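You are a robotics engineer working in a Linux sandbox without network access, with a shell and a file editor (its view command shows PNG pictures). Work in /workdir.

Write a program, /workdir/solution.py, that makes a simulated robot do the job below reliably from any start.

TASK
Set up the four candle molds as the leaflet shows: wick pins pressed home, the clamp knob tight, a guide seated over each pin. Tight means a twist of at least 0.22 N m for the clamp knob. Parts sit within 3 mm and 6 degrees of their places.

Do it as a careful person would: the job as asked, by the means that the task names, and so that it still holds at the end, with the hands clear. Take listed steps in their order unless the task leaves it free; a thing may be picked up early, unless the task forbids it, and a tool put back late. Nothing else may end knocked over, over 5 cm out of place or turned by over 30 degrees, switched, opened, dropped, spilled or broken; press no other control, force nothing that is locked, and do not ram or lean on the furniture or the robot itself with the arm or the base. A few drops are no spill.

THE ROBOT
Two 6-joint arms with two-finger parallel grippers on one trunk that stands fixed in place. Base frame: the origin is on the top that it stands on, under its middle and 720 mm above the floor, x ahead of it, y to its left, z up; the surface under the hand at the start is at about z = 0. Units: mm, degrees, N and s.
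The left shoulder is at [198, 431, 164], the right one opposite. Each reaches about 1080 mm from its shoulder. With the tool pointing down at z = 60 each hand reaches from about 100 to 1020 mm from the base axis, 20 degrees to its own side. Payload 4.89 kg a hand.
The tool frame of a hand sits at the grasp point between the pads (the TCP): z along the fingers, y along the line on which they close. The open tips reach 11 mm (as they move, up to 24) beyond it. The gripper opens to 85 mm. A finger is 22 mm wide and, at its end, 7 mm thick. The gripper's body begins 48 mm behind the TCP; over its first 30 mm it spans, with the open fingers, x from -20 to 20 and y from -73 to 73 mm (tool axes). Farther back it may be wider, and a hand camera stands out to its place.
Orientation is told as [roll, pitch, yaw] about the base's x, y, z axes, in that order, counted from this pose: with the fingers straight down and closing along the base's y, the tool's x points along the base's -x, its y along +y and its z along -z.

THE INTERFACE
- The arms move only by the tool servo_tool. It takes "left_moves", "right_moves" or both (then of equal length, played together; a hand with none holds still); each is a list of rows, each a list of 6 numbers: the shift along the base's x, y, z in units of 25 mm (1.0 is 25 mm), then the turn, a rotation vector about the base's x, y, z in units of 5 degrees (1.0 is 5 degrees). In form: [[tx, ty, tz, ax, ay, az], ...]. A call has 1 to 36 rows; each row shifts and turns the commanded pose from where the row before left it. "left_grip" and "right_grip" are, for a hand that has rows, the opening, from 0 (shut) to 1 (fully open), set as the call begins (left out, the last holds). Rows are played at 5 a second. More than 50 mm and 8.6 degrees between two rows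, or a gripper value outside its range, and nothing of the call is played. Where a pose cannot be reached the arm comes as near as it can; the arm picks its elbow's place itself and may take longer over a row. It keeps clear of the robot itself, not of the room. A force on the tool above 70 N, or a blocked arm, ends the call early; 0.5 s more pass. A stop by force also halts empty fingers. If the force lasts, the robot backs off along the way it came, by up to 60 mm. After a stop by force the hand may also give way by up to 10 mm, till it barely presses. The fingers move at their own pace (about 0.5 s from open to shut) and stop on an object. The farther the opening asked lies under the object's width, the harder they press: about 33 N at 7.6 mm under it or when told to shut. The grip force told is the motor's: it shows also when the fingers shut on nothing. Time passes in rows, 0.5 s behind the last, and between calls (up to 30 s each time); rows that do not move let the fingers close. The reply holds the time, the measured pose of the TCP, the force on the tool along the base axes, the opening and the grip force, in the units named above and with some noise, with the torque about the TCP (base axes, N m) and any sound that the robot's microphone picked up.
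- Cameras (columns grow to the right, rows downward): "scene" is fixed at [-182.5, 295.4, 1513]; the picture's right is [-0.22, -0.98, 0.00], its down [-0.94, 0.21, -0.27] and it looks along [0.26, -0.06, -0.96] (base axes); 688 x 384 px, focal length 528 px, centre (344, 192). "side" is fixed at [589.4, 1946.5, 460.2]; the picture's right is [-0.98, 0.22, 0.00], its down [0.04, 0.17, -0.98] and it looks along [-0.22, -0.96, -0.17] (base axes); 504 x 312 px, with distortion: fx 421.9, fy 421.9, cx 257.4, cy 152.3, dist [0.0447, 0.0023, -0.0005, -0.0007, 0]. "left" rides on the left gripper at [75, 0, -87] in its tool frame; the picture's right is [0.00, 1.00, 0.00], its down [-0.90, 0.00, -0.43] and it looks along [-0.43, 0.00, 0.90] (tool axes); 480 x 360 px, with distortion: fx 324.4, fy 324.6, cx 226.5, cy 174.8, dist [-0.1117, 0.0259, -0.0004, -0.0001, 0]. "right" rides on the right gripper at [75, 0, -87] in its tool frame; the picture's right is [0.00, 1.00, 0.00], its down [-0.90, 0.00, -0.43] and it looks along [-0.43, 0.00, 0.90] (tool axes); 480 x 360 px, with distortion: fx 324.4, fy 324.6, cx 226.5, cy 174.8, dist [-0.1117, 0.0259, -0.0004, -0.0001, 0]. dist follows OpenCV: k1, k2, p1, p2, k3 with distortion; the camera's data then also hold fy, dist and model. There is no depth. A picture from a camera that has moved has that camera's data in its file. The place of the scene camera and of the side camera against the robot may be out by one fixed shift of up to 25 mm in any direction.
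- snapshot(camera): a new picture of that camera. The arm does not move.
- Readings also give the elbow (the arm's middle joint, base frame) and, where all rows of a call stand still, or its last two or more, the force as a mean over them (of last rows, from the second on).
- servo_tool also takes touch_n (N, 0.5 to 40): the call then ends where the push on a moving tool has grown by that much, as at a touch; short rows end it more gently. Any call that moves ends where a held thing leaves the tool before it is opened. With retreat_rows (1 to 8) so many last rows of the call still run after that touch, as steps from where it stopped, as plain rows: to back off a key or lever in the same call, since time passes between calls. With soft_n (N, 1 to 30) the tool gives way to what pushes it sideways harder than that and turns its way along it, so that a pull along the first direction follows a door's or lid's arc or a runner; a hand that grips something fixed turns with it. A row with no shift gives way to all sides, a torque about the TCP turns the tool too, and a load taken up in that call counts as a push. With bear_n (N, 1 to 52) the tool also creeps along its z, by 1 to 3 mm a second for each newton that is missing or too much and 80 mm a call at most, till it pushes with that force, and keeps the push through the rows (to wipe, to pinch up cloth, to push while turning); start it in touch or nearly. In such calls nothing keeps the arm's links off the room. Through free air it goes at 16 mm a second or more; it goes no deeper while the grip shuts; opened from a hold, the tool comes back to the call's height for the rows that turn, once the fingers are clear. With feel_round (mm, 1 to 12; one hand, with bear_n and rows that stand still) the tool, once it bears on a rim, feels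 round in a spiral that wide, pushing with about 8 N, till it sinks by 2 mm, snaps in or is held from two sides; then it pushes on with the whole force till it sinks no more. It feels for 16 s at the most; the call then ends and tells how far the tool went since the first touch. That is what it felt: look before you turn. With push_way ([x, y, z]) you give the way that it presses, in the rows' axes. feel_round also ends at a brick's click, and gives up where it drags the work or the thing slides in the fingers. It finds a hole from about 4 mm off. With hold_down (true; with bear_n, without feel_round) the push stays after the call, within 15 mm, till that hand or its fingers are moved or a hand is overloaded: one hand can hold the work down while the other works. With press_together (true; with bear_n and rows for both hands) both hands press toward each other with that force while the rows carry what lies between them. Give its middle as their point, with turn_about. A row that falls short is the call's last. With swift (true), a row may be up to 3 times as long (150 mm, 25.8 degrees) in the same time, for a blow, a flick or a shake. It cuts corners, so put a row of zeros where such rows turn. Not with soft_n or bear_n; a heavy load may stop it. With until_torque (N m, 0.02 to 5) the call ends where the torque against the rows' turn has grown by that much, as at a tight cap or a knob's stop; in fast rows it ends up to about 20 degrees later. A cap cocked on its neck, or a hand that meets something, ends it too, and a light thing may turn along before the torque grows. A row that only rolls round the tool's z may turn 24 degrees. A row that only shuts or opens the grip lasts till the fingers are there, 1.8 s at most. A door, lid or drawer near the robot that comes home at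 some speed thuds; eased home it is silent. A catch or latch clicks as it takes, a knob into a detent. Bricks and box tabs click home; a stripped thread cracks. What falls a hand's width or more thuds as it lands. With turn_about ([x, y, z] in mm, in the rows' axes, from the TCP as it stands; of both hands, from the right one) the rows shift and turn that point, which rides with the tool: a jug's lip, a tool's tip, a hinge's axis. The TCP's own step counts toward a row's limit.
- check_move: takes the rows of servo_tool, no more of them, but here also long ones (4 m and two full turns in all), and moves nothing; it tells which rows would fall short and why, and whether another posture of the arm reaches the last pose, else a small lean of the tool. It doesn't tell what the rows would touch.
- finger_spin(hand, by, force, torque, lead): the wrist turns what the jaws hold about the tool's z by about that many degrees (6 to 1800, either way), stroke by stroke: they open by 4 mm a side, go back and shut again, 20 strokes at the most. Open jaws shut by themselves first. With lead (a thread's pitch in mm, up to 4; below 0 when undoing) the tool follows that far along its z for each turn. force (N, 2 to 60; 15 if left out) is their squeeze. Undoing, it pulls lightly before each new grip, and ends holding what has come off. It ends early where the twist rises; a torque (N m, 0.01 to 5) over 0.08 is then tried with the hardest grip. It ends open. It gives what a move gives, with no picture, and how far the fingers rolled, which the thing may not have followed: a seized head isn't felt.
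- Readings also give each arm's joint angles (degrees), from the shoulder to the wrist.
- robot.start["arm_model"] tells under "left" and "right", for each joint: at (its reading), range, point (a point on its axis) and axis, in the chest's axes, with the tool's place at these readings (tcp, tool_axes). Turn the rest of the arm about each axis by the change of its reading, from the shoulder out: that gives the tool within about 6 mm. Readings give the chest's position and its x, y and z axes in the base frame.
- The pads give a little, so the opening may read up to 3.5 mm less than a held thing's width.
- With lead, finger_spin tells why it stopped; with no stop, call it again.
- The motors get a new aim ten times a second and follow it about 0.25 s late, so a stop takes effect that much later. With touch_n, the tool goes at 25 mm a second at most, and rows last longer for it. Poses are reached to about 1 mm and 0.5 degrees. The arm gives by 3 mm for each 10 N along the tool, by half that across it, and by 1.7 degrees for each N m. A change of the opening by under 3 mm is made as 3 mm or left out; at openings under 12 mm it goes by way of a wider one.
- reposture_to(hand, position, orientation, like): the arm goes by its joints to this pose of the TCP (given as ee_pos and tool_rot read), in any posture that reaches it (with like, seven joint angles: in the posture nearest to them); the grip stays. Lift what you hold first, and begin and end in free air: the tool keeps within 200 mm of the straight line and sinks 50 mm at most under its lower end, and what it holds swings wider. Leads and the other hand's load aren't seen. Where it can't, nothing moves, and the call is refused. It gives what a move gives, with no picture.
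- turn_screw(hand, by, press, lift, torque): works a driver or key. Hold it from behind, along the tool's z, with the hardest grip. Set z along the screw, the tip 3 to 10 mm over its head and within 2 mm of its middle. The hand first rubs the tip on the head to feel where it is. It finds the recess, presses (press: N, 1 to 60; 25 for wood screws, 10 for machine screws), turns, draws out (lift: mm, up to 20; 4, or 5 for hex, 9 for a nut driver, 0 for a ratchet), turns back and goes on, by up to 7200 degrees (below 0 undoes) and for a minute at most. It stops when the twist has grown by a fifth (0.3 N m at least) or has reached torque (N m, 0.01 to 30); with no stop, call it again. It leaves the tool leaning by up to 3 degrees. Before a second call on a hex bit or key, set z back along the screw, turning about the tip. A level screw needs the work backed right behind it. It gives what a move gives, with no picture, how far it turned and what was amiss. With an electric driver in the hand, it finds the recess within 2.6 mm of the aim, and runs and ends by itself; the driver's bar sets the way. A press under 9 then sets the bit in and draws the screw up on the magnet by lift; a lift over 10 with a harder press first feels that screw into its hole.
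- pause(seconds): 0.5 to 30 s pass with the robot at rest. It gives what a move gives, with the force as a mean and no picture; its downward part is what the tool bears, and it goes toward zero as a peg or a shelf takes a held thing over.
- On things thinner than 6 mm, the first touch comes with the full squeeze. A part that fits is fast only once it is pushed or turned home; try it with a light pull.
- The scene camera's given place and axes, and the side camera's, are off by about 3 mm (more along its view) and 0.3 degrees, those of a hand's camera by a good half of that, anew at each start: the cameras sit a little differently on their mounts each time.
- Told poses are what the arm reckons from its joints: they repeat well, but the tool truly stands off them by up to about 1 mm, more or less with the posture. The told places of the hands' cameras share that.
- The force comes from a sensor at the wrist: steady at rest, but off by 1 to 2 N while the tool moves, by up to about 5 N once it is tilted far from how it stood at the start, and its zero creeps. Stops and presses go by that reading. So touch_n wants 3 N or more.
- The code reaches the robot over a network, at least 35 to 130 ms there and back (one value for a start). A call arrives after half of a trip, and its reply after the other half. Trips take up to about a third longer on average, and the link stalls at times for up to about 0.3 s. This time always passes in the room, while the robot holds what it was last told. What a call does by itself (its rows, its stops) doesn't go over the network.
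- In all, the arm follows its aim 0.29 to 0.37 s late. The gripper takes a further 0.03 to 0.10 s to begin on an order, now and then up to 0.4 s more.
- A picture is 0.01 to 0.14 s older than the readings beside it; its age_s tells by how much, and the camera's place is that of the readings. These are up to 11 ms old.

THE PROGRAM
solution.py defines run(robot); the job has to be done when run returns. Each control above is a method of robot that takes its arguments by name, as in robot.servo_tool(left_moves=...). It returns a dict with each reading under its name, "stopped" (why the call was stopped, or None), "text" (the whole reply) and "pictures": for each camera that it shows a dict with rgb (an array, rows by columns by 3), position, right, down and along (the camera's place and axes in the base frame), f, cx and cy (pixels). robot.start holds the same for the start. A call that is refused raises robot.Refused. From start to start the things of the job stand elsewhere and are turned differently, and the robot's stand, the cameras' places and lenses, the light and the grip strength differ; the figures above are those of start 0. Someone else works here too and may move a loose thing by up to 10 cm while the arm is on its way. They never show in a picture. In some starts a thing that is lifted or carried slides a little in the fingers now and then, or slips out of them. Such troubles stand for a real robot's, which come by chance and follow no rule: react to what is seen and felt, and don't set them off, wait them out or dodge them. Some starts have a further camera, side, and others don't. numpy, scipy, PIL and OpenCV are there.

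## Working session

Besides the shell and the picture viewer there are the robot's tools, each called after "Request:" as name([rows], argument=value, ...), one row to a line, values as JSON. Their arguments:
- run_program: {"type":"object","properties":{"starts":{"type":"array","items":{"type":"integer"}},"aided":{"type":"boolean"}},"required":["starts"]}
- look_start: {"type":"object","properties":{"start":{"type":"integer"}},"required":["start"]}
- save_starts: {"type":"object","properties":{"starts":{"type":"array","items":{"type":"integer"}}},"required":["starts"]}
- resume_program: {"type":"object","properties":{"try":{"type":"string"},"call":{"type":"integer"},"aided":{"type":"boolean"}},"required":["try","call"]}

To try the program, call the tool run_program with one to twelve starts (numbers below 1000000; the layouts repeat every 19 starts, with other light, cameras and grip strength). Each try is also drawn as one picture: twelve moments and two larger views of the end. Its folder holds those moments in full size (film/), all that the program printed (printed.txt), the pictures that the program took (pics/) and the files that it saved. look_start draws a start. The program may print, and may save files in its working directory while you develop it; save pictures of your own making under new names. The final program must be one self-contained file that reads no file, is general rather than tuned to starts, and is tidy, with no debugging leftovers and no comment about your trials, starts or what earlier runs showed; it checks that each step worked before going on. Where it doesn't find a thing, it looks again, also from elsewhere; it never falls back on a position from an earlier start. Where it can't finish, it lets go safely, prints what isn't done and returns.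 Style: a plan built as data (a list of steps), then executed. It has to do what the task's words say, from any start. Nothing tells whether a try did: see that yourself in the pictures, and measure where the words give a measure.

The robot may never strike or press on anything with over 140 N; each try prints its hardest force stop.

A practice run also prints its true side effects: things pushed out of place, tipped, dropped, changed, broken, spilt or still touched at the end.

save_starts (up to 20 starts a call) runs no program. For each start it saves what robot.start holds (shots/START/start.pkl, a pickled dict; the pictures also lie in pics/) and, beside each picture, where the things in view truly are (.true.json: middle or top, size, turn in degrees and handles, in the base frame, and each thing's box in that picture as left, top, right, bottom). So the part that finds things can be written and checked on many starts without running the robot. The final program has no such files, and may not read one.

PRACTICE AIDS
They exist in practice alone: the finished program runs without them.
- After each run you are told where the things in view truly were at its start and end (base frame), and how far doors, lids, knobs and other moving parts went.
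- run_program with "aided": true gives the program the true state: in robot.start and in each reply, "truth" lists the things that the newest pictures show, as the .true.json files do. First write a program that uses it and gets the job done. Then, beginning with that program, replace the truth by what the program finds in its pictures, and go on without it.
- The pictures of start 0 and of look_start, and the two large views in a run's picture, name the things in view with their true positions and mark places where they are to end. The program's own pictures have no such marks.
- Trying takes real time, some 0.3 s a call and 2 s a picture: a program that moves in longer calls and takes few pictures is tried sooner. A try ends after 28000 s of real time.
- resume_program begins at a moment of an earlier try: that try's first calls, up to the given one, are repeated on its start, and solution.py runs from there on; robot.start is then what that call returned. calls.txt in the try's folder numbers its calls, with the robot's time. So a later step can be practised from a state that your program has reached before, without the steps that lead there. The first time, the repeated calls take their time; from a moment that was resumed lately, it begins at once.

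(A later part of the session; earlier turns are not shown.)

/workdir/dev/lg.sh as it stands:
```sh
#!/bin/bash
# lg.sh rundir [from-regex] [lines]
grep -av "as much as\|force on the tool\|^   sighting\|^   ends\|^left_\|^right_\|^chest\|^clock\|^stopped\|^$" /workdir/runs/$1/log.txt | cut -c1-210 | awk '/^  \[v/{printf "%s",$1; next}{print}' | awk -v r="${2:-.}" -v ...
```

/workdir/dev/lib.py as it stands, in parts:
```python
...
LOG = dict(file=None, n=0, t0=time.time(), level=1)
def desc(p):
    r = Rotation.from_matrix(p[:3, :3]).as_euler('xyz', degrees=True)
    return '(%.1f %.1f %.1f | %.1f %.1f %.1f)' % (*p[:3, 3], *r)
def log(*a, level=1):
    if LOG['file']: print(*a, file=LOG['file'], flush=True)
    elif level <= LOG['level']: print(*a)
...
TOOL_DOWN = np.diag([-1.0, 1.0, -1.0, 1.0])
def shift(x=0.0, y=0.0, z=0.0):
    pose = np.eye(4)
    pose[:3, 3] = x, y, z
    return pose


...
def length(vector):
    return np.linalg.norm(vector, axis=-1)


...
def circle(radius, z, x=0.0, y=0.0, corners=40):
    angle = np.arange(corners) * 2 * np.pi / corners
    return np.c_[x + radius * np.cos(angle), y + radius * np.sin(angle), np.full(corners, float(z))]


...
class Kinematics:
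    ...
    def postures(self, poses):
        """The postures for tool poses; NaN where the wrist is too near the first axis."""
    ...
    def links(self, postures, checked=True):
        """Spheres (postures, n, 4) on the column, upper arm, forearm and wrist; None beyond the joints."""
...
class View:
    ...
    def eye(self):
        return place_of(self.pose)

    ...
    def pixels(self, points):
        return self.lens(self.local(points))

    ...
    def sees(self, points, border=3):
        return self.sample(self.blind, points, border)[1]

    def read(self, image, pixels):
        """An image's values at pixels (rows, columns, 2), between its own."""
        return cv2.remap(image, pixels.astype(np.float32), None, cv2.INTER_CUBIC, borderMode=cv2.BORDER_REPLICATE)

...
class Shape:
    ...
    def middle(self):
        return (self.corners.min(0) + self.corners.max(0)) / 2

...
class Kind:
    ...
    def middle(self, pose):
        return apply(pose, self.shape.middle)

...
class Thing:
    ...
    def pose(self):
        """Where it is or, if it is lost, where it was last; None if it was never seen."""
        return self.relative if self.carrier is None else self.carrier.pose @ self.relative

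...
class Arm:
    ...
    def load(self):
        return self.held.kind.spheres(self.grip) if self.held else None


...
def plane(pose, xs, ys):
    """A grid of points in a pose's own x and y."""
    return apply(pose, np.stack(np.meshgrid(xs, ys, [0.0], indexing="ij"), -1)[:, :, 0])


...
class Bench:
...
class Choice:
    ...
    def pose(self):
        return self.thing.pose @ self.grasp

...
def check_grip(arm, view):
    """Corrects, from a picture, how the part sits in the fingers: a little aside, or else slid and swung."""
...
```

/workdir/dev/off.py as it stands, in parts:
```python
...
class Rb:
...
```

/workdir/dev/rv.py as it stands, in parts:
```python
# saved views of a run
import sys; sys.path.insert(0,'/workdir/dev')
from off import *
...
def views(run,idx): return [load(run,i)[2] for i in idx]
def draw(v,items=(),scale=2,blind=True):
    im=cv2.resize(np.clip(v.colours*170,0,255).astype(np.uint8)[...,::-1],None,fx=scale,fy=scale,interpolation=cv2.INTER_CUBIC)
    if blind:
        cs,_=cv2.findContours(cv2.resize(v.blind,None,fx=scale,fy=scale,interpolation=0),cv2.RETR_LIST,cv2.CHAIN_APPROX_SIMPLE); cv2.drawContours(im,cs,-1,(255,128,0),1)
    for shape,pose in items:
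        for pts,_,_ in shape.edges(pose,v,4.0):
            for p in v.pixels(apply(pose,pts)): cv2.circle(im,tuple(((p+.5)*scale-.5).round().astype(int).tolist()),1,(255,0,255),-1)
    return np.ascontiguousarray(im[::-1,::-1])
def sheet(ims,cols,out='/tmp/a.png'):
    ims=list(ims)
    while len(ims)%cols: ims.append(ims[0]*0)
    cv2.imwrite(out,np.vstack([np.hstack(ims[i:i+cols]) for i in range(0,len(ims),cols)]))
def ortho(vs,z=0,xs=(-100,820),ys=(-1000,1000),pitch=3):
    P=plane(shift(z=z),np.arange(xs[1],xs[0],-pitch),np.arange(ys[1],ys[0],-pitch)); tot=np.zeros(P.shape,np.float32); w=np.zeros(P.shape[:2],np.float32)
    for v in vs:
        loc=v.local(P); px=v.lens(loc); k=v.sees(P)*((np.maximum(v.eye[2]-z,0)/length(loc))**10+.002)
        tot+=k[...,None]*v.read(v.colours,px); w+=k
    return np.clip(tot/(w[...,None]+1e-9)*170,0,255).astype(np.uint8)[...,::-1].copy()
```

```bash
cd /workdir; python3 - <<'E'
import json,glob
for n in range(19):
    names={}
    for f in glob.glob(f'shots/{n}/pics/*.true.json'):
        d=json.load(open(f))
        d=d if isinstance(d,list) else d.get('things',d)
        for t in d: names.setdefault(t['name'],t.get('centre') or t.get('top'))
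    print(n,{k:v for k,v in names.items() if k not in ('mold base','pin rack','clamp plate','rubber seal','mold tube','wick pin','clamp knob','pin guide')}, len(glob.glob(f'shots/{n}/pics/*.png')))
E
ls runs | grep -E '^02[3-9]' | tr '\n' ' '; grep -a "looked" runs/029_start{19,25,26}/log.txt | cut -c1-150
```

```text
0 {} 4
1 {'leaflet': [654.0, -2.0, 133.0]} 4
2 {} 4
3 {} 4
4 {} 4
5 {} 4
6 {'pillar candle': [690.0, -300.0, 60.0]} 4
7 {} 4
8 {} 4
9 {} 4
10 {} 4
11 {} 4
12 {} 4
13 {} 4
14 {} 4
15 {} 4
16 {} 4
17 {} 4
18 {} 4
023_start10 023_start11 023_start12 023_start7 024_start10 024_start11 024_start12 024_start7 025_start10 025_start12 025_start7 026_start20 026_start21 026_start22 026_start23 026_start24 026_start25 026_start27 026_start28 026_start32 026_start34 026_start35 026_start36 027_start8 028_start21 028_start27 028_start33 029_start19 029_start22 029_start24 029_start25 029_start26 029_start29 029_start30 029_start31 029_start36 029_start37 runs/029_start19/log.txt:  looked left 1 lost: [] (np.float64(-400.0), np.float64(1000.0)) 2
runs/029_start19/log.txt:  looked left 2 lost: [] (np.float64(-400.0), np.float64(1000.0)) 2
runs/029_start19/log.txt:  looked left 3 lost: [] (np.float64(-400.0), np.float64(1000.0)) 2
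runs/029_start19/log.txt:  looked right 4 lost: [] (np.float64(-545.0), np.float64(855.0)) 2
runs/029_start19/log.txt:  looked right 5 lost: [] (np.float64(-545.0), np.float64(855.0)) 2
runs/029_start19/log.txt:  looked right 6 lost: [] (np.float64(-545.0), np.float64(855.0)) 2
runs/029_start25/log.txt:  looked left 1 lost: [] (np.float64(-400.0), np.float64(1000.0)) 0
runs/029_start25/log.txt:  looked left 2 lost: [] (np.float64(-400.0), np.float64(1000.0)) 0
runs/029_start25/log.txt:  looked left 3 lost: [] (np.float64(-400.0), np.float64(1000.0)) 0
runs/029_start25/log.txt:  looked right 4 lost: [] (np.float64(-555.0), np.float64(845.0)) 0
runs/029_start25/log.txt:  looked right 5 lost: [] (np.float64(-555.0), np.float64(845.0)) 0
runs/029_start25/log.txt:  looked right 6 lost: [] (np.float64(-555.0), np.float64(845.0)) 2
runs/029_start26/log.txt:  looked left 1 lost: [] (np.float64(-980.0), np.float64(420.0)) 0
runs/029_start26/log.txt:  looked left 2 lost: [] (np.float64(-985.0), np.float64(415.0)) 0
runs/029_start26/log.txt:  looked left 3 lost: [] (np.float64(-985.0), np.float64(415.0)) 0
runs/029_start26/log.txt:  looked left 4 lost: [] (np.float64(-980.0), np.float64(420.0)) 0
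runs/029_start26/log.txt:  looked left 5 lost: [] (np.float64(-985.0), np.float64(415.0)) 0
runs/029_start26/log.txt:  looked right 6 lost: [] (np.float64(-985.0), np.float64(415.0)) 0
runs/029_start26/log.txt:  looked right 7 lost: [] (np.float64(-985.0), np.float64(415.0)) 0
runs/029_start26/log.txt:  looked right 8 lost: ['rubber seal', 'mold tube', 'mold tube', 'mold tube'] (np.float64(-980.0), np.float64(420.0)) 2
runs/029_start26/log.txt:  looked right 9 lost: ['rubber seal', 'mold tube', 'mold tube', 'mold tube'] (np.float64(-980.0), np.float64(420.0)) 2
runs/029_start26/log.txt:  looked right 10 lost: ['rubber seal', 'mold tube', 'mold tube', 'mold tube'] (np.float64(-980.0), np.float64(420.0)) 2
runs/029_start26/log.txt:  looked right 11 lost: [] (np.float64(-535.0), np.float64(865.0)) 2
```

```bash
cd /workdir/dev; cat > /tmp/o.py <<'E'
import sys; sys.path.insert(0,'/workdir/dev')
from rv import *
lib.LOG['level']=0
ims=[]
for run in ['029_start19','029_start26','029_start25','029_start30','029_start22','029_start37']:
    vs=views(run,range(1,12 if run.endswith('26') else 7))
    im=ortho(vs,pitch=3,ys=(-1100,1100))
    for y in range(-1000,1001,100):
        c=int((1100-y)/3); cv2.line(im,(c,0),(c,8 if y%500 else 18),(0,0,255),1)
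    cv2.putText(im,run,(5,300),0,0.5,(0,0,255),1)
    ims.append(im)
sheet(ims,2)
E
OMP_NUM_THREADS=1 python3 /tmp/o.py
```

```text
(no output)
```

View /tmp/a.png

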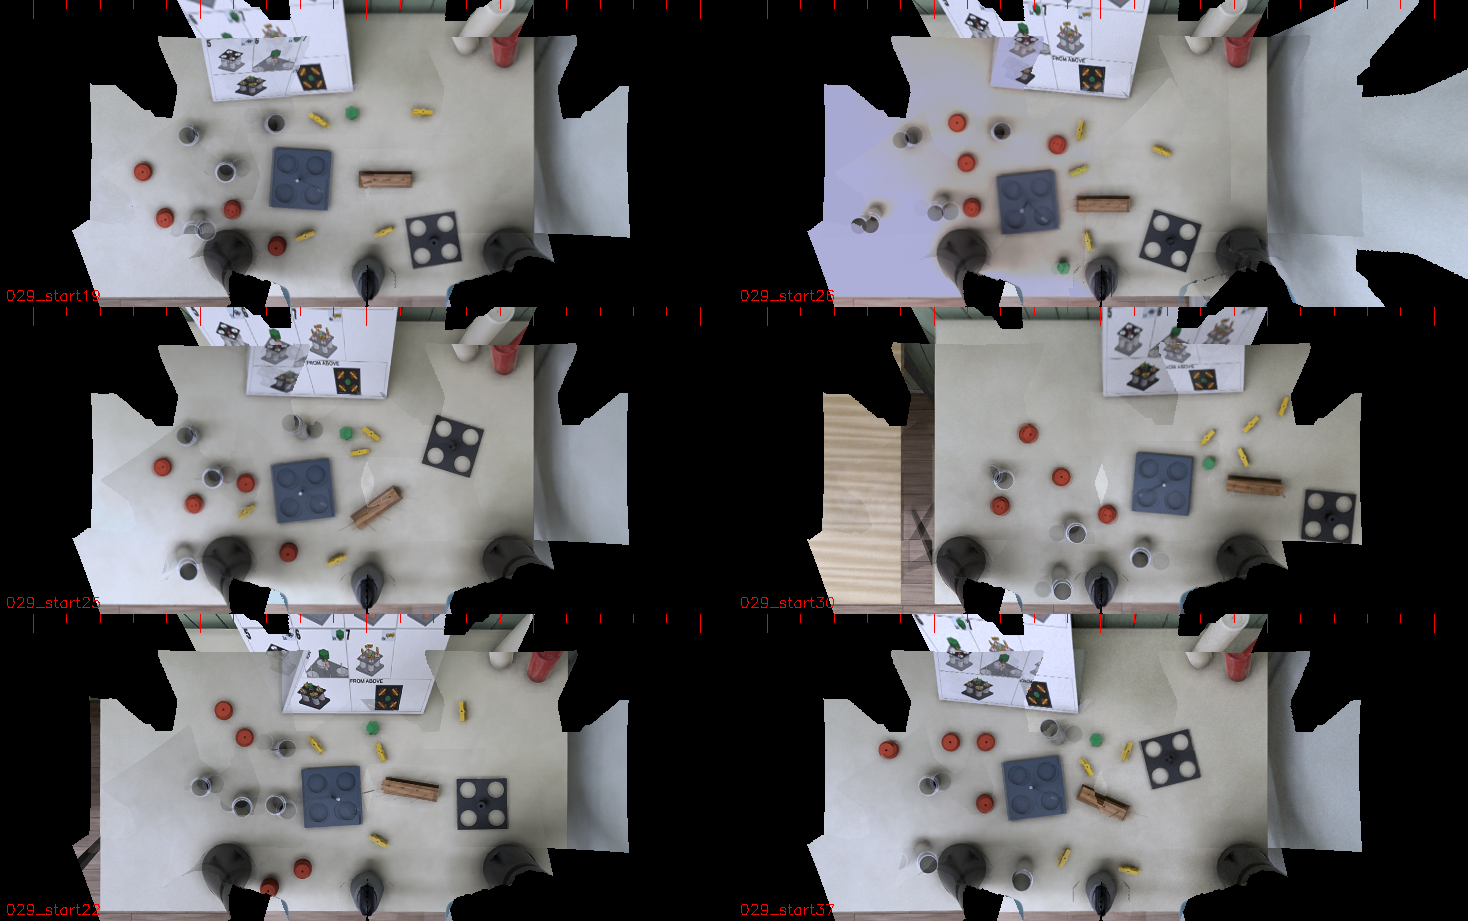

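```bash
cd /workdir/dev; cat > /tmp/o.py <<'E'
import sys; sys.path.insert(0,'/workdir/dev')
from rv import *
lib.LOG['level']=0
def steps(view,ys):
    P=plane(np.eye(4),np.arange(100.,620.,8.),ys)
    c=np.log(view.read(cv2.blur(view.colours,(3,3)),view.pixels(P)).clip(0.02)); s=view.sees(P)
    d=c[:,4:]-c[:,:-4]; ok=s[:,4:]&s[:,:-4]
    d=np.where(ok[...,None],d,np.nan)
    with warnings.catch_warnings():
        warnings.simplefilter('ignore'); m=np.nanmedian(np.abs(d).max(-1),0)
    return np.where(ok.sum(0)>=35,m,0)
import warnings
ys=np.arange(-950.,951.,3.); yc=ys[2:-2]
for run in sorted(r.split('/')[-1] for r in glob.glob('../runs/02[3-9]_start*')):
    try: vs=views(run,range(1,7))
    except Exception as e: print(run,e); continue
    S=np.max([steps(v,ys) for v in vs],0)
    out=[]
    for sg in (-1,1):
        k=np.nonzero((sg*yc>470))[0][::sg]; s=S[k]; hit=np.nonzero(s>0.085)[0]
        if len(hit): j=hit[0]+np.argmax(s[hit[0]:hit[0]+6]); out.append('%5d %.2f (in %.3f)'%(yc[k[j]],s[j],s[:max(1,hit[0]-4)].max()))
        else: out.append('  none seen to %d (in %.3f)'%(yc[k[np.nonzero(s)[0].max(initial=0)]],s.max()))
    print(run,int(run.split('start')[1])%19,*out)
E
OMP_NUM_THREADS=1 python3 /tmp/o.py
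```

```text
023_start10 [Errno 2] No such file or directory: '/workdir/runs/023_start10/v001.pkl'
023_start11 [Errno 2] No such file or directory: '/workdir/runs/023_start11/v001.pkl'
023_start12 [Errno 2] No such file or directory: '/workdir/runs/023_start12/v001.pkl'
023_start7 [Errno 2] No such file or directory: '/workdir/runs/023_start7/v001.pkl'
024_start10 10   none seen to -773 (in 0.057)   595 1.19 (in 0.034)
024_start11 11   none seen to -770 (in 0.034)   499 1.07 (in 0.008)
024_start12 12  -494 0.87 (in 0.010)   493 0.10 (in 0.029)
024_start7 7  -497 0.86 (in 0.017)   none seen to 820 (in 0.065)
025_start10 10   none seen to -776 (in 0.051)   595 1.19 (in 0.032)
025_start12 12  -494 0.86 (in 0.012)   493 0.11 (in 0.033)
025_start7 7  -497 0.87 (in 0.018)   none seen to 820 (in 0.077)
026_start20 1  -698 0.57 (in 0.017)   700 1.17 (in 0.059)
026_start21 2  -599 0.60 (in 0.017)   793 1.21 (in 0.083)
026_start22 3  -602 0.70 (in 0.015)   799 1.27 (in 0.057)
026_start23 4  -500 0.88 (in 0.019)   484 0.14 (in 0.015)
026_start24 5   none seen to -473 (in 0.000)   895 1.25 (in 0.072)
026_start25 6   none seen to -473 (in 0.000)   496 0.09 (in 0.062)
026_start27 8  -701 0.62 (in 0.031)   700 1.24 (in 0.045)
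026_start28 9  -497 0.89 (in 0.011)   none seen to 820 (in 0.068)
026_start32 13  -596 0.65 (in 0.016)   799 1.34 (in 0.048)
026_start34 15  -701 0.59 (in 0.026)   697 1.22 (in 0.050)
026_start35 16  -488 0.11 (in 0.065)   598 1.14 (in 0.027)
026_start36 17   none seen to -473 (in 0.000)   796 1.26 (in 0.034)
027_start8 [Errno 2] No such file or directory: '/workdir/runs/027_start8/v001.pkl'
028_start21 2  -596 0.63 (in 0.018)   793 1.21 (in 0.081)
028_start27 8  -701 0.63 (in 0.036)   700 1.24 (in 0.041)
028_start33 14  -698 0.53 (in 0.044)   694 1.21 (in 0.032)
029_start19 0  -500 0.85 (in 0.011)   none seen to 820 (in 0.054)
029_start22 3  -602 0.71 (in 0.014)   799 1.26 (in 0.061)
029_start24 5  -500 0.84 (in 0.015)   none seen to 823 (in 0.043)
029_start25 6  -497 0.86 (in 0.011)   none seen to 817 (in 0.080)
029_start26 7  -500 0.83 (in 0.013)   none seen to 823 (in 0.050)
029_start29 10   none seen to -773 (in 0.047)   595 1.13 (in 0.023)
029_start30 11   none seen to -770 (in 0.035)   502 1.24 (in 0.013)
029_start31 12  -497 0.82 (in 0.010)   490 0.12 (in 0.038)
029_start36 17  -599 0.65 (in 0.015)   796 1.19 (in 0.032)
029_start37 18  -500 0.86 (in 0.018)   none seen to 820 (in 0.052)
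```

```bash
cd /workdir; python3 - <<'E'
import cv2,json,numpy as np
def proj(j,P):
    P=np.array(P,float)-j['position']; l=np.stack([P@j['right'],P@j['down'],P@j['along']],-1)
    return l[...,:2]/l[...,2:]*j['f']+[j['cx'],j['cy']]
ims=[]
for n,cam,off in ((0,'scene',200),(0,'side',200)):
    im=cv2.imread(f'shots/{n}/pics/000_{cam}.png'); j=json.load(open(f'shots/{n}/pics/000_{cam}.json'))
    s=2 if cam=='scene' else 688*2/504
    im=cv2.resize(im,None,fx=s,fy=s,interpolation=cv2.INTER_CUBIC)
    for x in (-600,-300,-50,200):
        for z in (0,200,400,600):
            p=(proj(j,[x,off-800,z])+.5)*s; cv2.circle(im,tuple(p.astype(int).tolist()),3,(0,0,255),-1); cv2.putText(im,f'{x},{z}',tuple((p+3).astype(int).tolist()),0,0.4,(0,0,255),1)
    ims.append(im[:, -700:] if cam=='scene' else im[:768,450:1250])
cv2.imwrite('/tmp/a.png',np.hstack(ims))
E
grep -a "stop " runs/029_start{19,25,26}/log.txt | grep -a outside | cut -c1-220
```

```text
runs/029_start19/log.txt:   stop right stopped in row 11 (right hand): the arm was blocked (forearm on something outside); the co 48.0 (135.6 -179.3 142.2 | -0.5 -14.9 -171.9) [ 0.3 -0.6  0.7] 3884.0
runs/029_start19/log.txt:   stop right stopped in row 4 (right hand): the arm was blocked (forearm on something outside); the com 26.0 (122.0 -186.9 89.5 | 0.3 -15.6 -171.7) [-0.6 -0.9 -0.9] 3901.2
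runs/029_start25/log.txt:   stop right stopped in row 10 (right hand): the arm was blocked (forearm on something outside); the co 84.7 (223.2 -64.2 305.3 | -1.7 22.1 -90.7) [-1.1  0.2 -1.2] 476.4
runs/029_start26/log.txt:   stop right stopped in row 25 (right hand): the arm was blocked (forearm on something outside); the co 85.1 (568.2 -437.4 371.3 | 0.1 0.5 -28.7) [ 0.1 -0.1 -0.3] 12.7
runs/029_start26/log.txt:   stop right stopped in row 36 (right hand): the arm was blocked (forearm on something outside); the co 85.1 (605.4 -435.1 271.4 | 0.0 0.1 -53.3) [ 0.2 -0.5  0.2] 123.8
```

View /tmp/a.png

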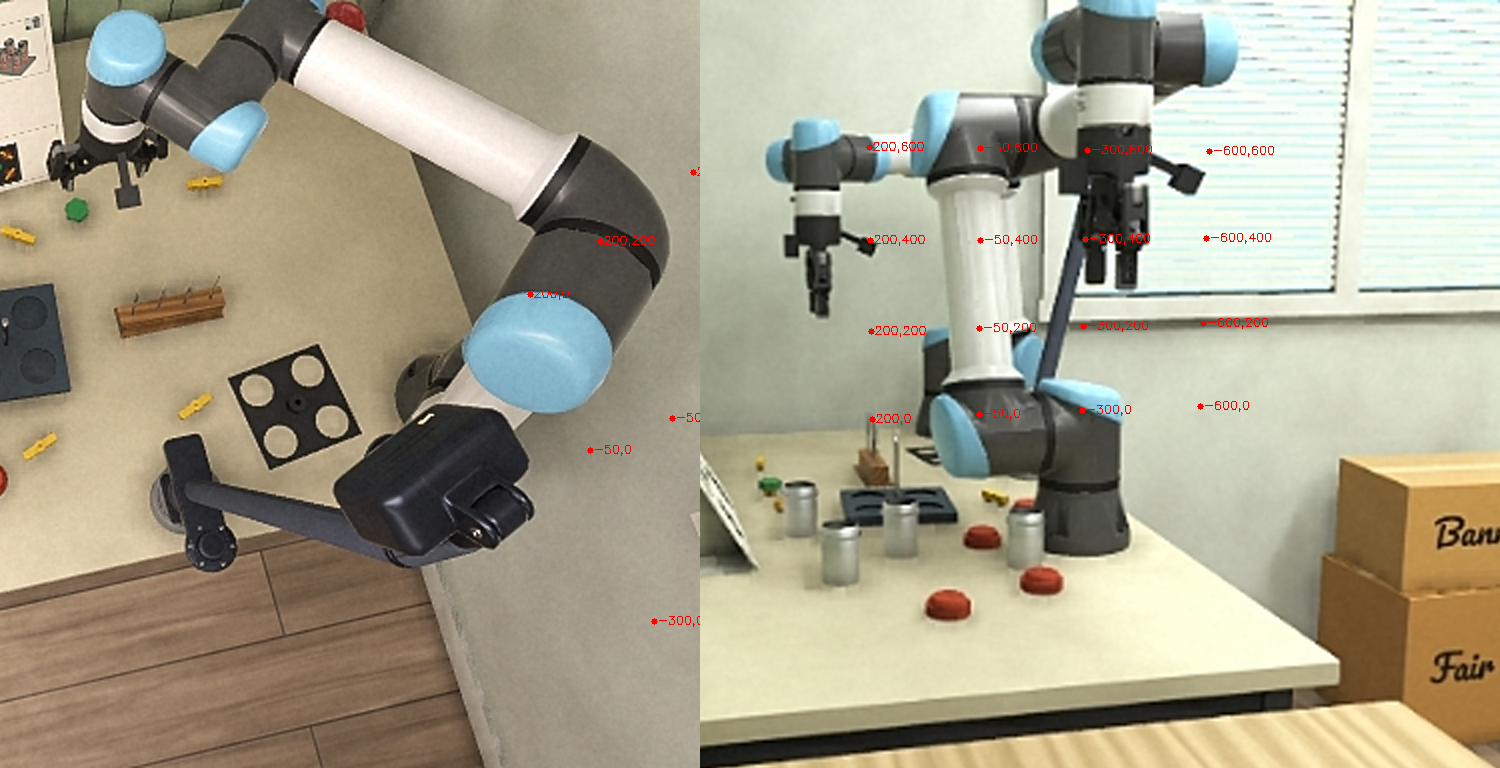

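```bash
cd /workdir/dev; cat > /tmp/o.py <<'E'
import sys; sys.path.insert(0,'/workdir/dev')
from rv import *
b=Bench(Rb(0)); a=b.arms[1]
for p in [(135.6,-179.3,142.2,-0.5,-14.9,-171.9),(122.0,-186.9,89.5,0.3,-15.6,-171.7),(223.2,-64.2,305.3,-1.7,22.1,-90.7),(568.2,-437.4,371.3,0.1,0.5,-28.7),(605.4,-435.1,271.4,0,0.1,-53.3)]:
    P=shift(*p[:3]); P[:3,:3]=Rotation.from_euler('xyz',p[3:],degrees=True).as_matrix(); P=P@TOOL_DOWN
    L=a.kinematics.links(a.kinematics.postures(P),checked=False)
    print([(k,v[0][np.argmin(v[0][:,1]-v[0][:,3])].round(), round((v[0][:,1]-v[0][:,3]).min())) for k,v in L.items() if k!='column'])
E
OMP_NUM_THREADS=1 python3 /tmp/o.py; grep -a -B12 "forearm on something" ../runs/029_start19/log.txt | cut -c1-200 | head -50
```

```text
[('upper arm', array([-132., -525.,  529.,   62.]), -587), ('forearm', array([ -96., -512.,  516.,   42.]), -554), ('wrist', array([ 196., -351.,  399.,   42.]), -393)]
[('upper arm', array([-115., -517.,  539.,   62.]), -579), ('forearm', array([ -82., -505.,  520.,   42.]), -547), ('wrist', array([ 187., -354.,  347.,   42.]), -396)]
[('upper arm', array([-122., -516.,  536.,   62.]), -578), ('forearm', array([ -84., -502.,  534.,   42.]), -544), ('wrist', array([ 225., -334.,  510.,   42.]), -376)]
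[('upper arm', array([  66., -406.,  589.,   62.]), -468), ('forearm', array([ 437., -530.,  614.,   42.]), -572), ('wrist', array([ 430., -551.,  614.,   42.]), -593)]
[('upper arm', array([ 106., -417.,  587.,   62.]), -479), ('forearm', array([ 475., -530.,  514.,   42.]), -572), ('wrist', array([ 469., -551.,  514.,   42.]), -593)]
  [v260 left]
  sight mold tube (-0.2 0.0 0.0 | 0.0 0.0 0.0) 0.86 1.0
  closed 52.4 35.4 [0.6  0.17 0.84] (345.2 480.7 70.2 | 0.1 -0.3 29.8)
  [v261 left]
  in hand (-0.2 -0.7 -0.0 | -0.0 0.0 0.0) 0.64 [0.79, 0.79, 0.23, 0.24] 52.4
  sight mold base (0.2 0.1 0.0 | 0.0 0.0 -0.1) 0.87 0.51
   stop left stopped in row 13 (left hand): the force on the tool changed by as much as was asked; the  52.4 (331.0 241.2 96.4 | 0.3 -0.4 -138.8) [0.9 0.5 1.7] 3868.1
  lowered 0.2 True [0.3 0.5] [0.9 0.5 1.7] 52.4
  [v262 left]
  sight mold tube (-0.2 -0.5 0.0 | 0.0 0.0 0.0) 0.86 0.97
== lay on the clamp plate 3871 real 4174 cpu 151
take clamp plate right (107.0 -196.2 39.4 | 0.0 -15.0 -171.5) 1 48.0 [0. 0. 1.] 3686.3
   stop right stopped in row 11 (right hand): the arm was blocked (forearm on something outside); the co 48.0 (135.6 -179.3 142.2 | -0.5 -14.9 -171.9) [ 0.3 -0.6  0.7] 3884.0
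!! lay on the clamp plate: the right arm was stopped: stopped in row 11 (right hand): the arm was blocked (forearm on something outside); the commanded pose is now the measured one
== lay on the clamp plate 3884 real 4187 cpu 153
take clamp plate right (107.0 -196.2 39.4 | 0.0 -15.0 -171.5) 1 48.0 [0. 0. 1.] 3884.0
  [v263 right]
  sight clamp plate (-1.0 0.0 0.0 | 0.0 0.0 0.0) 0.98 0.85
  [v264 right]
  sight clamp plate (0.3 0.2 0.0 | 0.0 0.0 -0.1) 0.87 0.74
  closed 26.0 35.8 [ 0.91 -0.65  1.62] (106.0 -196.0 38.6 | 0.1 -15.1 -171.5)
set aside (315.0 -270.0 0.0 | 0.0 0.0 -60.0) (317.4 -274.0 38.6 | 0.1 -15.1 120.0)
   stop right stopped in row 4 (right hand): the arm was blocked (forearm on something outside); the com 26.0 (122.0 -186.9 89.5 | 0.3 -15.6 -171.7) [-0.6 -0.9 -0.9] 3901.2
!! lay on the clamp plate: the right arm was stopped: stopped in row 4 (right hand): the arm was blocked (forearm on something outside); the commanded pose is now the measured one
```

```bash
cd /workdir/dev; ./lg.sh 029_start26 "== check the right" 60; for s in 24 25 29 30 31 36 22; do echo "--- $s"; grep -a "^!!\|INJECT" ../runs/029_start$s/log.txt | cut -c1-130 | uniq -c | head -24; done
```

```text
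== check the right camera 83 real 100 cpu 26
[v012[v013[v014[v015  mount right 4 (-0.4 -0.1 -2.8 | 0.1 0.0 0.0) (216.5 221.8 0.0 | 0.0 0.0 6.1) 1.0
== check the left camera 115 real 130 cpu 26
   stop right stopped in row 36 (right hand): the arm was blocked (forearm on something outside); the co 85.1 (605.4 -435.1 271.4 | 0.0 0.1 -53.3) [ 0.2 -0.5  0.2] 123.8
!! check the left camera: the right arm was stopped: stopped in row 36 (right hand): the arm was blocked (forearm on something outside); the commanded pose is now the measured one
== check the left camera 124 real 137 cpu 26
[v016[v017[v018[v019[v020  mount left 5 (0.3 -0.6 -1.5 | -0.1 0.0 0.0) (216.7 221.4 0.0 | 0.0 0.0 5.7) 0.99
== draw the mold base clear of the shoulders 153 real 164 cpu 27
draw base left [ 18.   -31.18   0.  ]
[v021  sight mold base (1.0 3.3 0.0 | 0.0 0.0 -2.8) 0.99 0.98
== seat rubber seal 1 174 real 185 cpu 27
take rubber seal left (387.2 132.0 28.3 | 0.0 0.0 105.0) 0 77.0 [0. 0. 1.] 173.9
[v022  sight rubber seal (-1.1 1.6 0.0 | 0.0 0.0 0.0) 1.0 1.0
[v023  sight rubber seal (-0.3 0.1 0.0 | 0.0 0.0 0.0) 0.98 1.0
  closed 48.8 13.6 [-0.97  0.48  2.36] (385.4 133.6 29.2 | 0.0 -0.1 105.0)
[v024  in hand SLID (-0.1 0.1 -3.2 | 0.1 9.2 0.0) 0.64 [0.92, 0.92, 0.11, 0.13] 48.0
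  sight mold base (-0.8 0.4 0.0 | 0.0 0.0 -0.0) 0.98 0.4
  lowered 6.7 True [-0. -0.] [0.5 0.  0.8] 48.0
   stop left stopped in row 10 (left hand): it sank and bears again, or is held from two sides; the com 47.5 (279.0 242.7 41.3 | 0.2 -10.5 -128.0) [ 0.26 -1.51  7.67] 241.0
  felt 3.5 [3.2 3.2] [ 0.26 -1.51  7.67] stopped in row 10 (left hand): it sank and bears again, or is held from two sides; the commanded pose is now the measured one
  lowered 3.2 True [2.8 3.3] [0.3 0.2 0.9] 47.5
[v025  sight rubber seal (-0.3 -0.6 0.0 | 0.0 0.0 -0.0) 0.98 0.57
== seat rubber seal 2 247 real 294 cpu 29
take rubber seal right (333.6 403.8 28.3 | 0.0 0.0 30.0) 0 77.0 [0. 0. 1.] 123.8
[v026  sight rubber seal (1.0 1.9 0.0 | 0.0 0.0 0.0) 0.99 1.0
[v027  sight rubber seal (0.1 -0.2 0.0 | 0.0 0.0 0.0) 0.99 1.0
  closed 49.9 21.1 [-0.31  0.09  0.91] (335.1 405.6 29.0 | -0.4 0.0 30.3)
!! seat rubber seal 2: there is no room to put the rubber seal down
== seat rubber seal 2 291 real 344 cpu 35
!! seat rubber seal 2: there is no room to put the rubber seal down
== seat rubber seal 2 291 real 349 cpu 40
!! seat rubber seal 2: there is no room to put the rubber seal down
== seat rubber seal 2 291 real 354 cpu 45
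!! seat rubber seal 2: there is no room to put the rubber seal down
== seat rubber seal 2 291 real 359 cpu 50
!! seat rubber seal 2: there is no room to put the rubber seal down
== seat rubber seal 2 291 real 364 cpu 55
!! seat rubber seal 2: there is no room to put the rubber seal down
!! The right hand is not clear: there is no room to put the rubber seal down
!! Not done: seat rubber seal 2; seat rubber seal 3; seat rubber seal 4; insert wick pin 1; press home wick pin 1; insert wick pin 2; press home wick pin 2; insert wick pin 3; press home wick pin 3; insert wick
--- 24
      1 !! seat rubber seal 1: the rubber seal has left the left hand
      1 !! seat rubber seal 2: the rubber seal does not go home
      1    INJECT wick pin (301.2 -54.4 160.5 | 0.0 0.0 113.2)
      1 !! insert wick pin 4: the wick pin has left the right hand
      1 !! insert wick pin 4: the wick pin is not where it should be
      2 !! find what is lost: not found: wick pin
      1 !! Not done: find what is lost; insert wick pin 4; press home wick pin 4; stand mold tube 1; stand mold tube 2; stand mold tube 3;
--- 25
      1    INJECT wick pin (209.7 -10.6 159.9 | 0.0 0.0 126.0)
      1 !! insert wick pin 2: the wick pin has left the right hand
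      1 !! find what is lost: the right arm was stopped: stopped in row 10 (right hand): the arm was blocked (forearm on something outside
      1 !! find what is lost: not found: wick pin
      1 !! Not done: find what is lost; insert wick pin 2; press home wick pin 2; insert wick pin 3; press home wick pin 3; insert wick pi
--- 29
      1    INJECT rubber seal (72.8 168.2 160.1 | 0.0 0.0 -0.0)
      1 !! seat rubber seal 4: the rubber seal has left the left hand
      2 !! find what is lost: not found: rubber seal
      1 !! Not done: find what is lost; seat rubber seal 4; insert wick pin 1; press home wick pin 1; insert wick pin 2; press home wick p
--- 30
      1 !! seat rubber seal 1: the rubber seal is not where it should be
      1    INJECT wick pin (305.1 -256.6 160.2 | 0.4 -0.1 -1.6)
      1 !! insert wick pin 1: the wick pin has left the right hand
      2 !! find what is lost: not found: wick pin
      1 !! Not done: find what is lost; insert wick pin 1; press home wick pin 1; insert wick pin 2; press home wick pin 2; insert wick pi
--- 31
      1 !! insert wick pin 3: the wick pin has left the right hand
      1 !! insert wick pin 3: the wick pin is not where it should be
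      2 !! find what is lost: not found: wick pin
      1 !! Not done: find what is lost; insert wick pin 3; press home wick pin 3; insert wick pin 4; press home wick pin 4; stand mold tub
--- 36
      1 !! seat rubber seal 1: the rubber seal has left the left hand
      1    INJECT rubber seal (272.2 100.7 159.8 | -0.1 0.2 91.6)
      1 !! seat rubber seal 3: the rubber seal has left the left hand
      1    INJECT rubber seal (435.9 -29.6 172.5 | -178.1 2.4 -76.8)
      1 !! seat rubber seal 3: the rubber seal has left the right hand
      1 !! seat rubber seal 3: the rubber seal has left the left hand
      1 !! seat rubber seal 4: the rubber seal has left the left hand
      2 !! find what is lost: not found: rubber seal
      1 !! Not done: find what is lost; seat rubber seal 4; insert wick pin 1; press home wick pin 1; insert wick pin 2; press home wick p
--- 22
      1    INJECT rubber seal (344.5 315.6 159.9 | 0.0 0.0 -165.5)
      1 !! seat rubber seal 4: the rubber seal has left the left hand
      1 !! seat rubber seal 4: the rubber seal is not where it should be
      1    INJECT rubber seal (312.4 387.3 174.9 | -171.0 17.0 101.4)
      1 !! seat rubber seal 4: the rubber seal has left the left hand
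      1 !! the mold tube is not where it should be
      2 !! seat rubber seal 4: no rubber seal can be brought to its place
      1    INJECT rubber seal (483.8 305.0 182.9 | -178.3 -0.3 -63.4)
      1 !! seat rubber seal 4: the rubber seal has left the left hand
      1 !! the mold tube is not where it should be
      1 !! Not done: seat rubber seal 4; insert wick pin 1; press home wick pin 1; insert wick pin 2; press home wick pin 2; insert wick p
```

```bash
cd /workdir/dev; cat t_slid.py; grep -a -c "in hand (" ../runs/02[89]*/log.txt | tr '\n' ' '; for f in ../runs/02[89]*/log.txt; do awk -v f=$f '/^take/{t=$2" "$3" h"$(NF-5)} /^  closed/{c=$2" "$3} /^  \[v/{v=$1} /in hand SLID/{print substr(f,9,12),v,t,c,$4,$5,$6,$7,$8,$9,$10,$11,$12,$13,$14,$15,$16; n=3} /lowered/{if(n-->0&&n==2)print "      ",$0}' $f; done | cut -c1-170
```

```text
from rv import *
run,i=sys.argv[1],int(sys.argv[2])
b,arm,v=load(run,i); pose=arm.pose@arm.grip; k=arm.held.kind
print(desc(pose),arm.opening,[ (t['centre'],t['tilt'],t['yaw'],t['foot_top_z']) for t in v.truth if t['name']==k.name and length(t['centre']-k.middle(pose))<50])
b2,a2,v2=load(run,i-1)
ims=[draw(v,[(k.shapes[0],pose)]),draw(v2,[])]
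check_grip(arm,v); ims[1]=draw(v,[(k.shape,arm.pose@arm.grip)]); sheet(ims,2)
../runs/028_start21/log.txt:15 ../runs/028_start27/log.txt:14 ../runs/028_start33/log.txt:7 ../runs/029_start19/log.txt:14 ../runs/029_start22/log.txt:3 ../runs/029_start24/log.txt:4 ../runs/029_start25/log.txt:3 ../runs/029_start26/log.txt:0 ../runs/029_start29/log.txt:3 ../runs/029_start30/log.txt:3 ../runs/029_start31/log.txt:4 ../runs/029_start36/log.txt:2 ../runs/029_start37/log.txt:14 029_start24/ [v029 rubber seal h0 47.2 21.3 (0.2 0.2 -0.6 | 0.1 11.4 0.0) 0.42 [0.93, 0.93, 0.93, 0.15] 46.0
         lowered 23.2 False [ 1.4 -1. ] [-0.2  0.5 -0.4] 46.0
029_start25/ [v023 rubber seal h0 47.1 17.0 (0.5 -0.1 -0.9 | 0.1 7.0 0.0) 0.66 [0.86, 0.87, 0.86, 0.07] 46.7
         lowered 2.8 True [ 0.4 -0.2] [ 0.4 -0.6  1. ] 46.7
029_start26/ [v024 rubber seal h0 48.8 13.6 (-0.1 0.1 -3.2 | 0.1 9.2 0.0) 0.64 [0.92, 0.92, 0.11, 0.13] 48.0
         lowered 6.7 True [-0. -0.] [0.5 0.  0.8] 48.0
029_start30/ [v034 rubber seal h0 47.6 15.5 (0.3 -0.5 -1.5 | -0.1 7.7 -0.0) 0.61 [0.9, 0.9, 0.52, 0.25] 47.6
         lowered 4.4 True [ 0.4 -0. ] [ 0.2 -0.9  1.1] 47.6
029_start36/ [v029 rubber seal h0 46.7 14.3 (0.6 0.3 -1.0 | 0.0 8.4 0.0) 0.61 [0.82, 0.8, 0.79, 0.13] 46.7
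         lowered 4.2 True [ 0.3 -0.1] [0.7 0.5 0.4] 46.7
029_start37/ [v023 rubber seal h0 48.9 11.3 (0.3 -0.4 -1.7 | -0.0 7.7 -0.0) 0.61 [0.88, 0.88, 0.33, 0.11] 48.3
         lowered 20.6 False [-0.1 -0. ] [ 0.1  0.4 -0.3] 48.3
```

```bash
cd /workdir/dev; cat > /tmp/o.py <<'E'
import sys; sys.path.insert(0,'/workdir/dev')
from rv import *
ims=[]
for run,i in (('029_start26',24),('029_start24',29),('029_start37',23)):
    b,arm,v=load(run,i); pose=arm.pose@arm.grip; k=arm.held.kind
    print(desc(pose),arm.opening,[ (t['centre'],t['tilt'],t['yaw'],t['foot_top_z']) for t in v.truth if t['name']==k.name and length(t['centre']-k.middle(pose))<50], k.middle(pose))
    ims.append(draw(v,[(k.shapes[0],pose)])[:420,200:760])
    check_grip(arm,v); ims.append(draw(v,[(k.shape,arm.pose@arm.grip)])[:420,200:760]); print('  after',k.middle(arm.pose@arm.grip))
sheet(ims[::2]+ims[1::2],3)
E
OMP_NUM_THREADS=1 python3 /tmp/o.py; ./lg.sh 029_start37 "== seat rubber seal 1" 24;  ./lg.sh 029_start24 "== seat rubber seal 2" 18
```

```text
(274.9 237.7 35.8 | 0.1 0.1 122.9) 48.0 [([275.0, 237.0, 47.0], 0, -109.0, [36.0, 59.0])] [274.87 237.72  47.3 ]
  in hand SLID (-0.1 0.1 -3.2 | 0.1 9.2 0.0) 0.64 [0.92, 0.92, 0.11, 0.13] 48.0
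  after [275.09 237.86  50.52]
(232.2 242.7 36.5 | -0.1 0.2 15.3) 46.0 [([233.0, 242.0, 46.0], 2, 68.0, [33.0, 59.0])] [232.27 242.77  48.  ]
  in hand SLID (0.2 0.2 -0.6 | 0.1 11.4 0.0) 0.42 [0.93, 0.93, 0.93, 0.15] 46.0
  after [231.99 243.38  48.62]
(252.8 237.8 35.8 | 0.2 -0.2 6.8) 48.3 [([252.0, 238.0, 47.0], 0, -108.0, [36.0, 59.0])] [252.71 237.73  47.3 ]
  in hand SLID (0.3 -0.4 -1.7 | -0.0 7.7 -0.0) 0.61 [0.88, 0.88, 0.33, 0.11] 48.3
  after [252.04 237.8   48.95]
== seat rubber seal 1 117 real 117 cpu 8
take rubber seal right (256.4 349.9 28.3 | 0.0 0.0 75.0) 0 77.0 [0. 0. 1.] 87.3
[v017  sight rubber seal (-0.3 0.2 0.0 | 0.0 0.0 0.0) 0.98 1.0
[v018  sight rubber seal (0.1 0.1 0.0 | 0.0 0.0 0.0) 0.94 1.0
  closed 50.4 17.9 [-0.05  0.69  1.77] (256.5 350.2 28.6 | 0.0 0.0 75.0)
[v019  in hand (-0.1 -0.1 0.0 | -0.0 0.0 0.0) 1.0 [1.0, 1.0, 0.23, 0.22] 50.4
  sight mold base (0.5 -0.6 0.0 | 0.0 0.0 -0.1) 0.99 0.53
  lowered 2.3 True [0.  0.6] [-0.3  0.7 -0.8] 50.4
[v020  sight rubber seal (0.3 -0.6 0.0 | 0.0 0.0 0.0) 1.0 0.63
== seat rubber seal 2 181 real 192 cpu 9
take rubber seal left (435.3 348.8 28.3 | 0.0 0.0 -45.0) 0 77.0 [0. 0. 1.] 128.7
[v021  sight rubber seal (0.3 -1.3 0.0 | 0.0 0.0 0.0) 0.98 1.0
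[v022  sight rubber seal (0.4 -0.5 0.0 | 0.0 0.0 0.0) 1.0 1.0
  closed 48.9 11.3 [ 0.31 -0.07  1.21] (435.8 347.3 28.8 | 0.1 0.1 -44.9)
[v023  in hand SLID (0.3 -0.4 -1.7 | -0.0 7.7 -0.0) 0.61 [0.88, 0.88, 0.33, 0.11] 48.3
  sight mold base (-0.4 0.4 0.0 | 0.0 0.0 0.1) 0.95 0.39
  lowered 20.6 False [-0.1 -0. ] [ 0.1  0.4 -0.3] 48.3
  felt 19.4 [ 0.1 -0.3] [ 0.2   0.36 -0.22] None
  lowered 20.1 False [ 0.1 -0.2] [0.  0.3 0.1] 48.3
  felt 20.1 [ 0.1 -0.2] [ 0.    0.31 -0.05] None
  lowered 20.9 False [ 0.2 -0.4] [ 0.2  0.3 -0.5] 48.3
  felt 19.7 [ 0.2 -0.3] [ 0.05  0.38 -0.45] None
  lowered 20.7 False [ 0.2 -0.3] [ 0.1  0.3 -0.3] 48.3
  felt 20.7 [ 0.2 -0.3] [ 0.12  0.18 -0.46] None
== seat rubber seal 2 198 real 211 cpu 12
take rubber seal left (271.4 579.4 28.3 | 0.0 0.0 -60.0) 0 77.0 [0. 0. 1.] 197.8
[v027  sight rubber seal (0.9 -0.8 0.0 | 0.0 0.0 0.0) 1.0 1.0
[v028  sight rubber seal (-0.0 0.2 0.0 | 0.0 0.0 0.0) 1.0 1.0
  closed 47.2 21.3 [-0.16 -0.09  2.82] (272.2 578.8 29.4 | -0.1 -0.3 -60.0)
[v029  in hand SLID (0.2 0.2 -0.6 | 0.1 11.4 0.0) 0.42 [0.93, 0.93, 0.93, 0.15] 46.0
  sight mold base (-0.1 0.4 0.0 | 0.0 0.0 0.0) 0.95 0.39
  lowered 23.2 False [ 1.4 -1. ] [-0.2  0.5 -0.4] 46.0
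  felt 21.1 [ 1.3 -0.9] [ 0.05  0.41 -0.47] None
  lowered 20.8 False [ 1.5 -0.9] [ 0.   0.5 -0.5] 46.0
  felt 20.8 [ 1.5 -0.9] [-0.11  0.43 -0.61] None
  lowered 21.7 False [ 1.5 -1.1] [-0.1  0.3 -0.6] 46.0
  felt 20.5 [ 1.4 -1. ] [-0.12  0.25 -0.62] None
  lowered 21.4 False [ 1.6 -1. ] [ 0.2  0.1 -0.8] 46.0
  felt 20.1 [ 1.6 -0.9] [ 0.48  0.25 -0.54] None
set aside (390.0 420.0 -0.0 | 0.0 0.0 60.0) (387.1 419.8 28.5 | 0.0 -11.7 0.0)
  put at (389.1 420.1 6.1 | 0.2 -0.0 60.0)
!! seat rubber seal 2: the rubber seal does not go home
```

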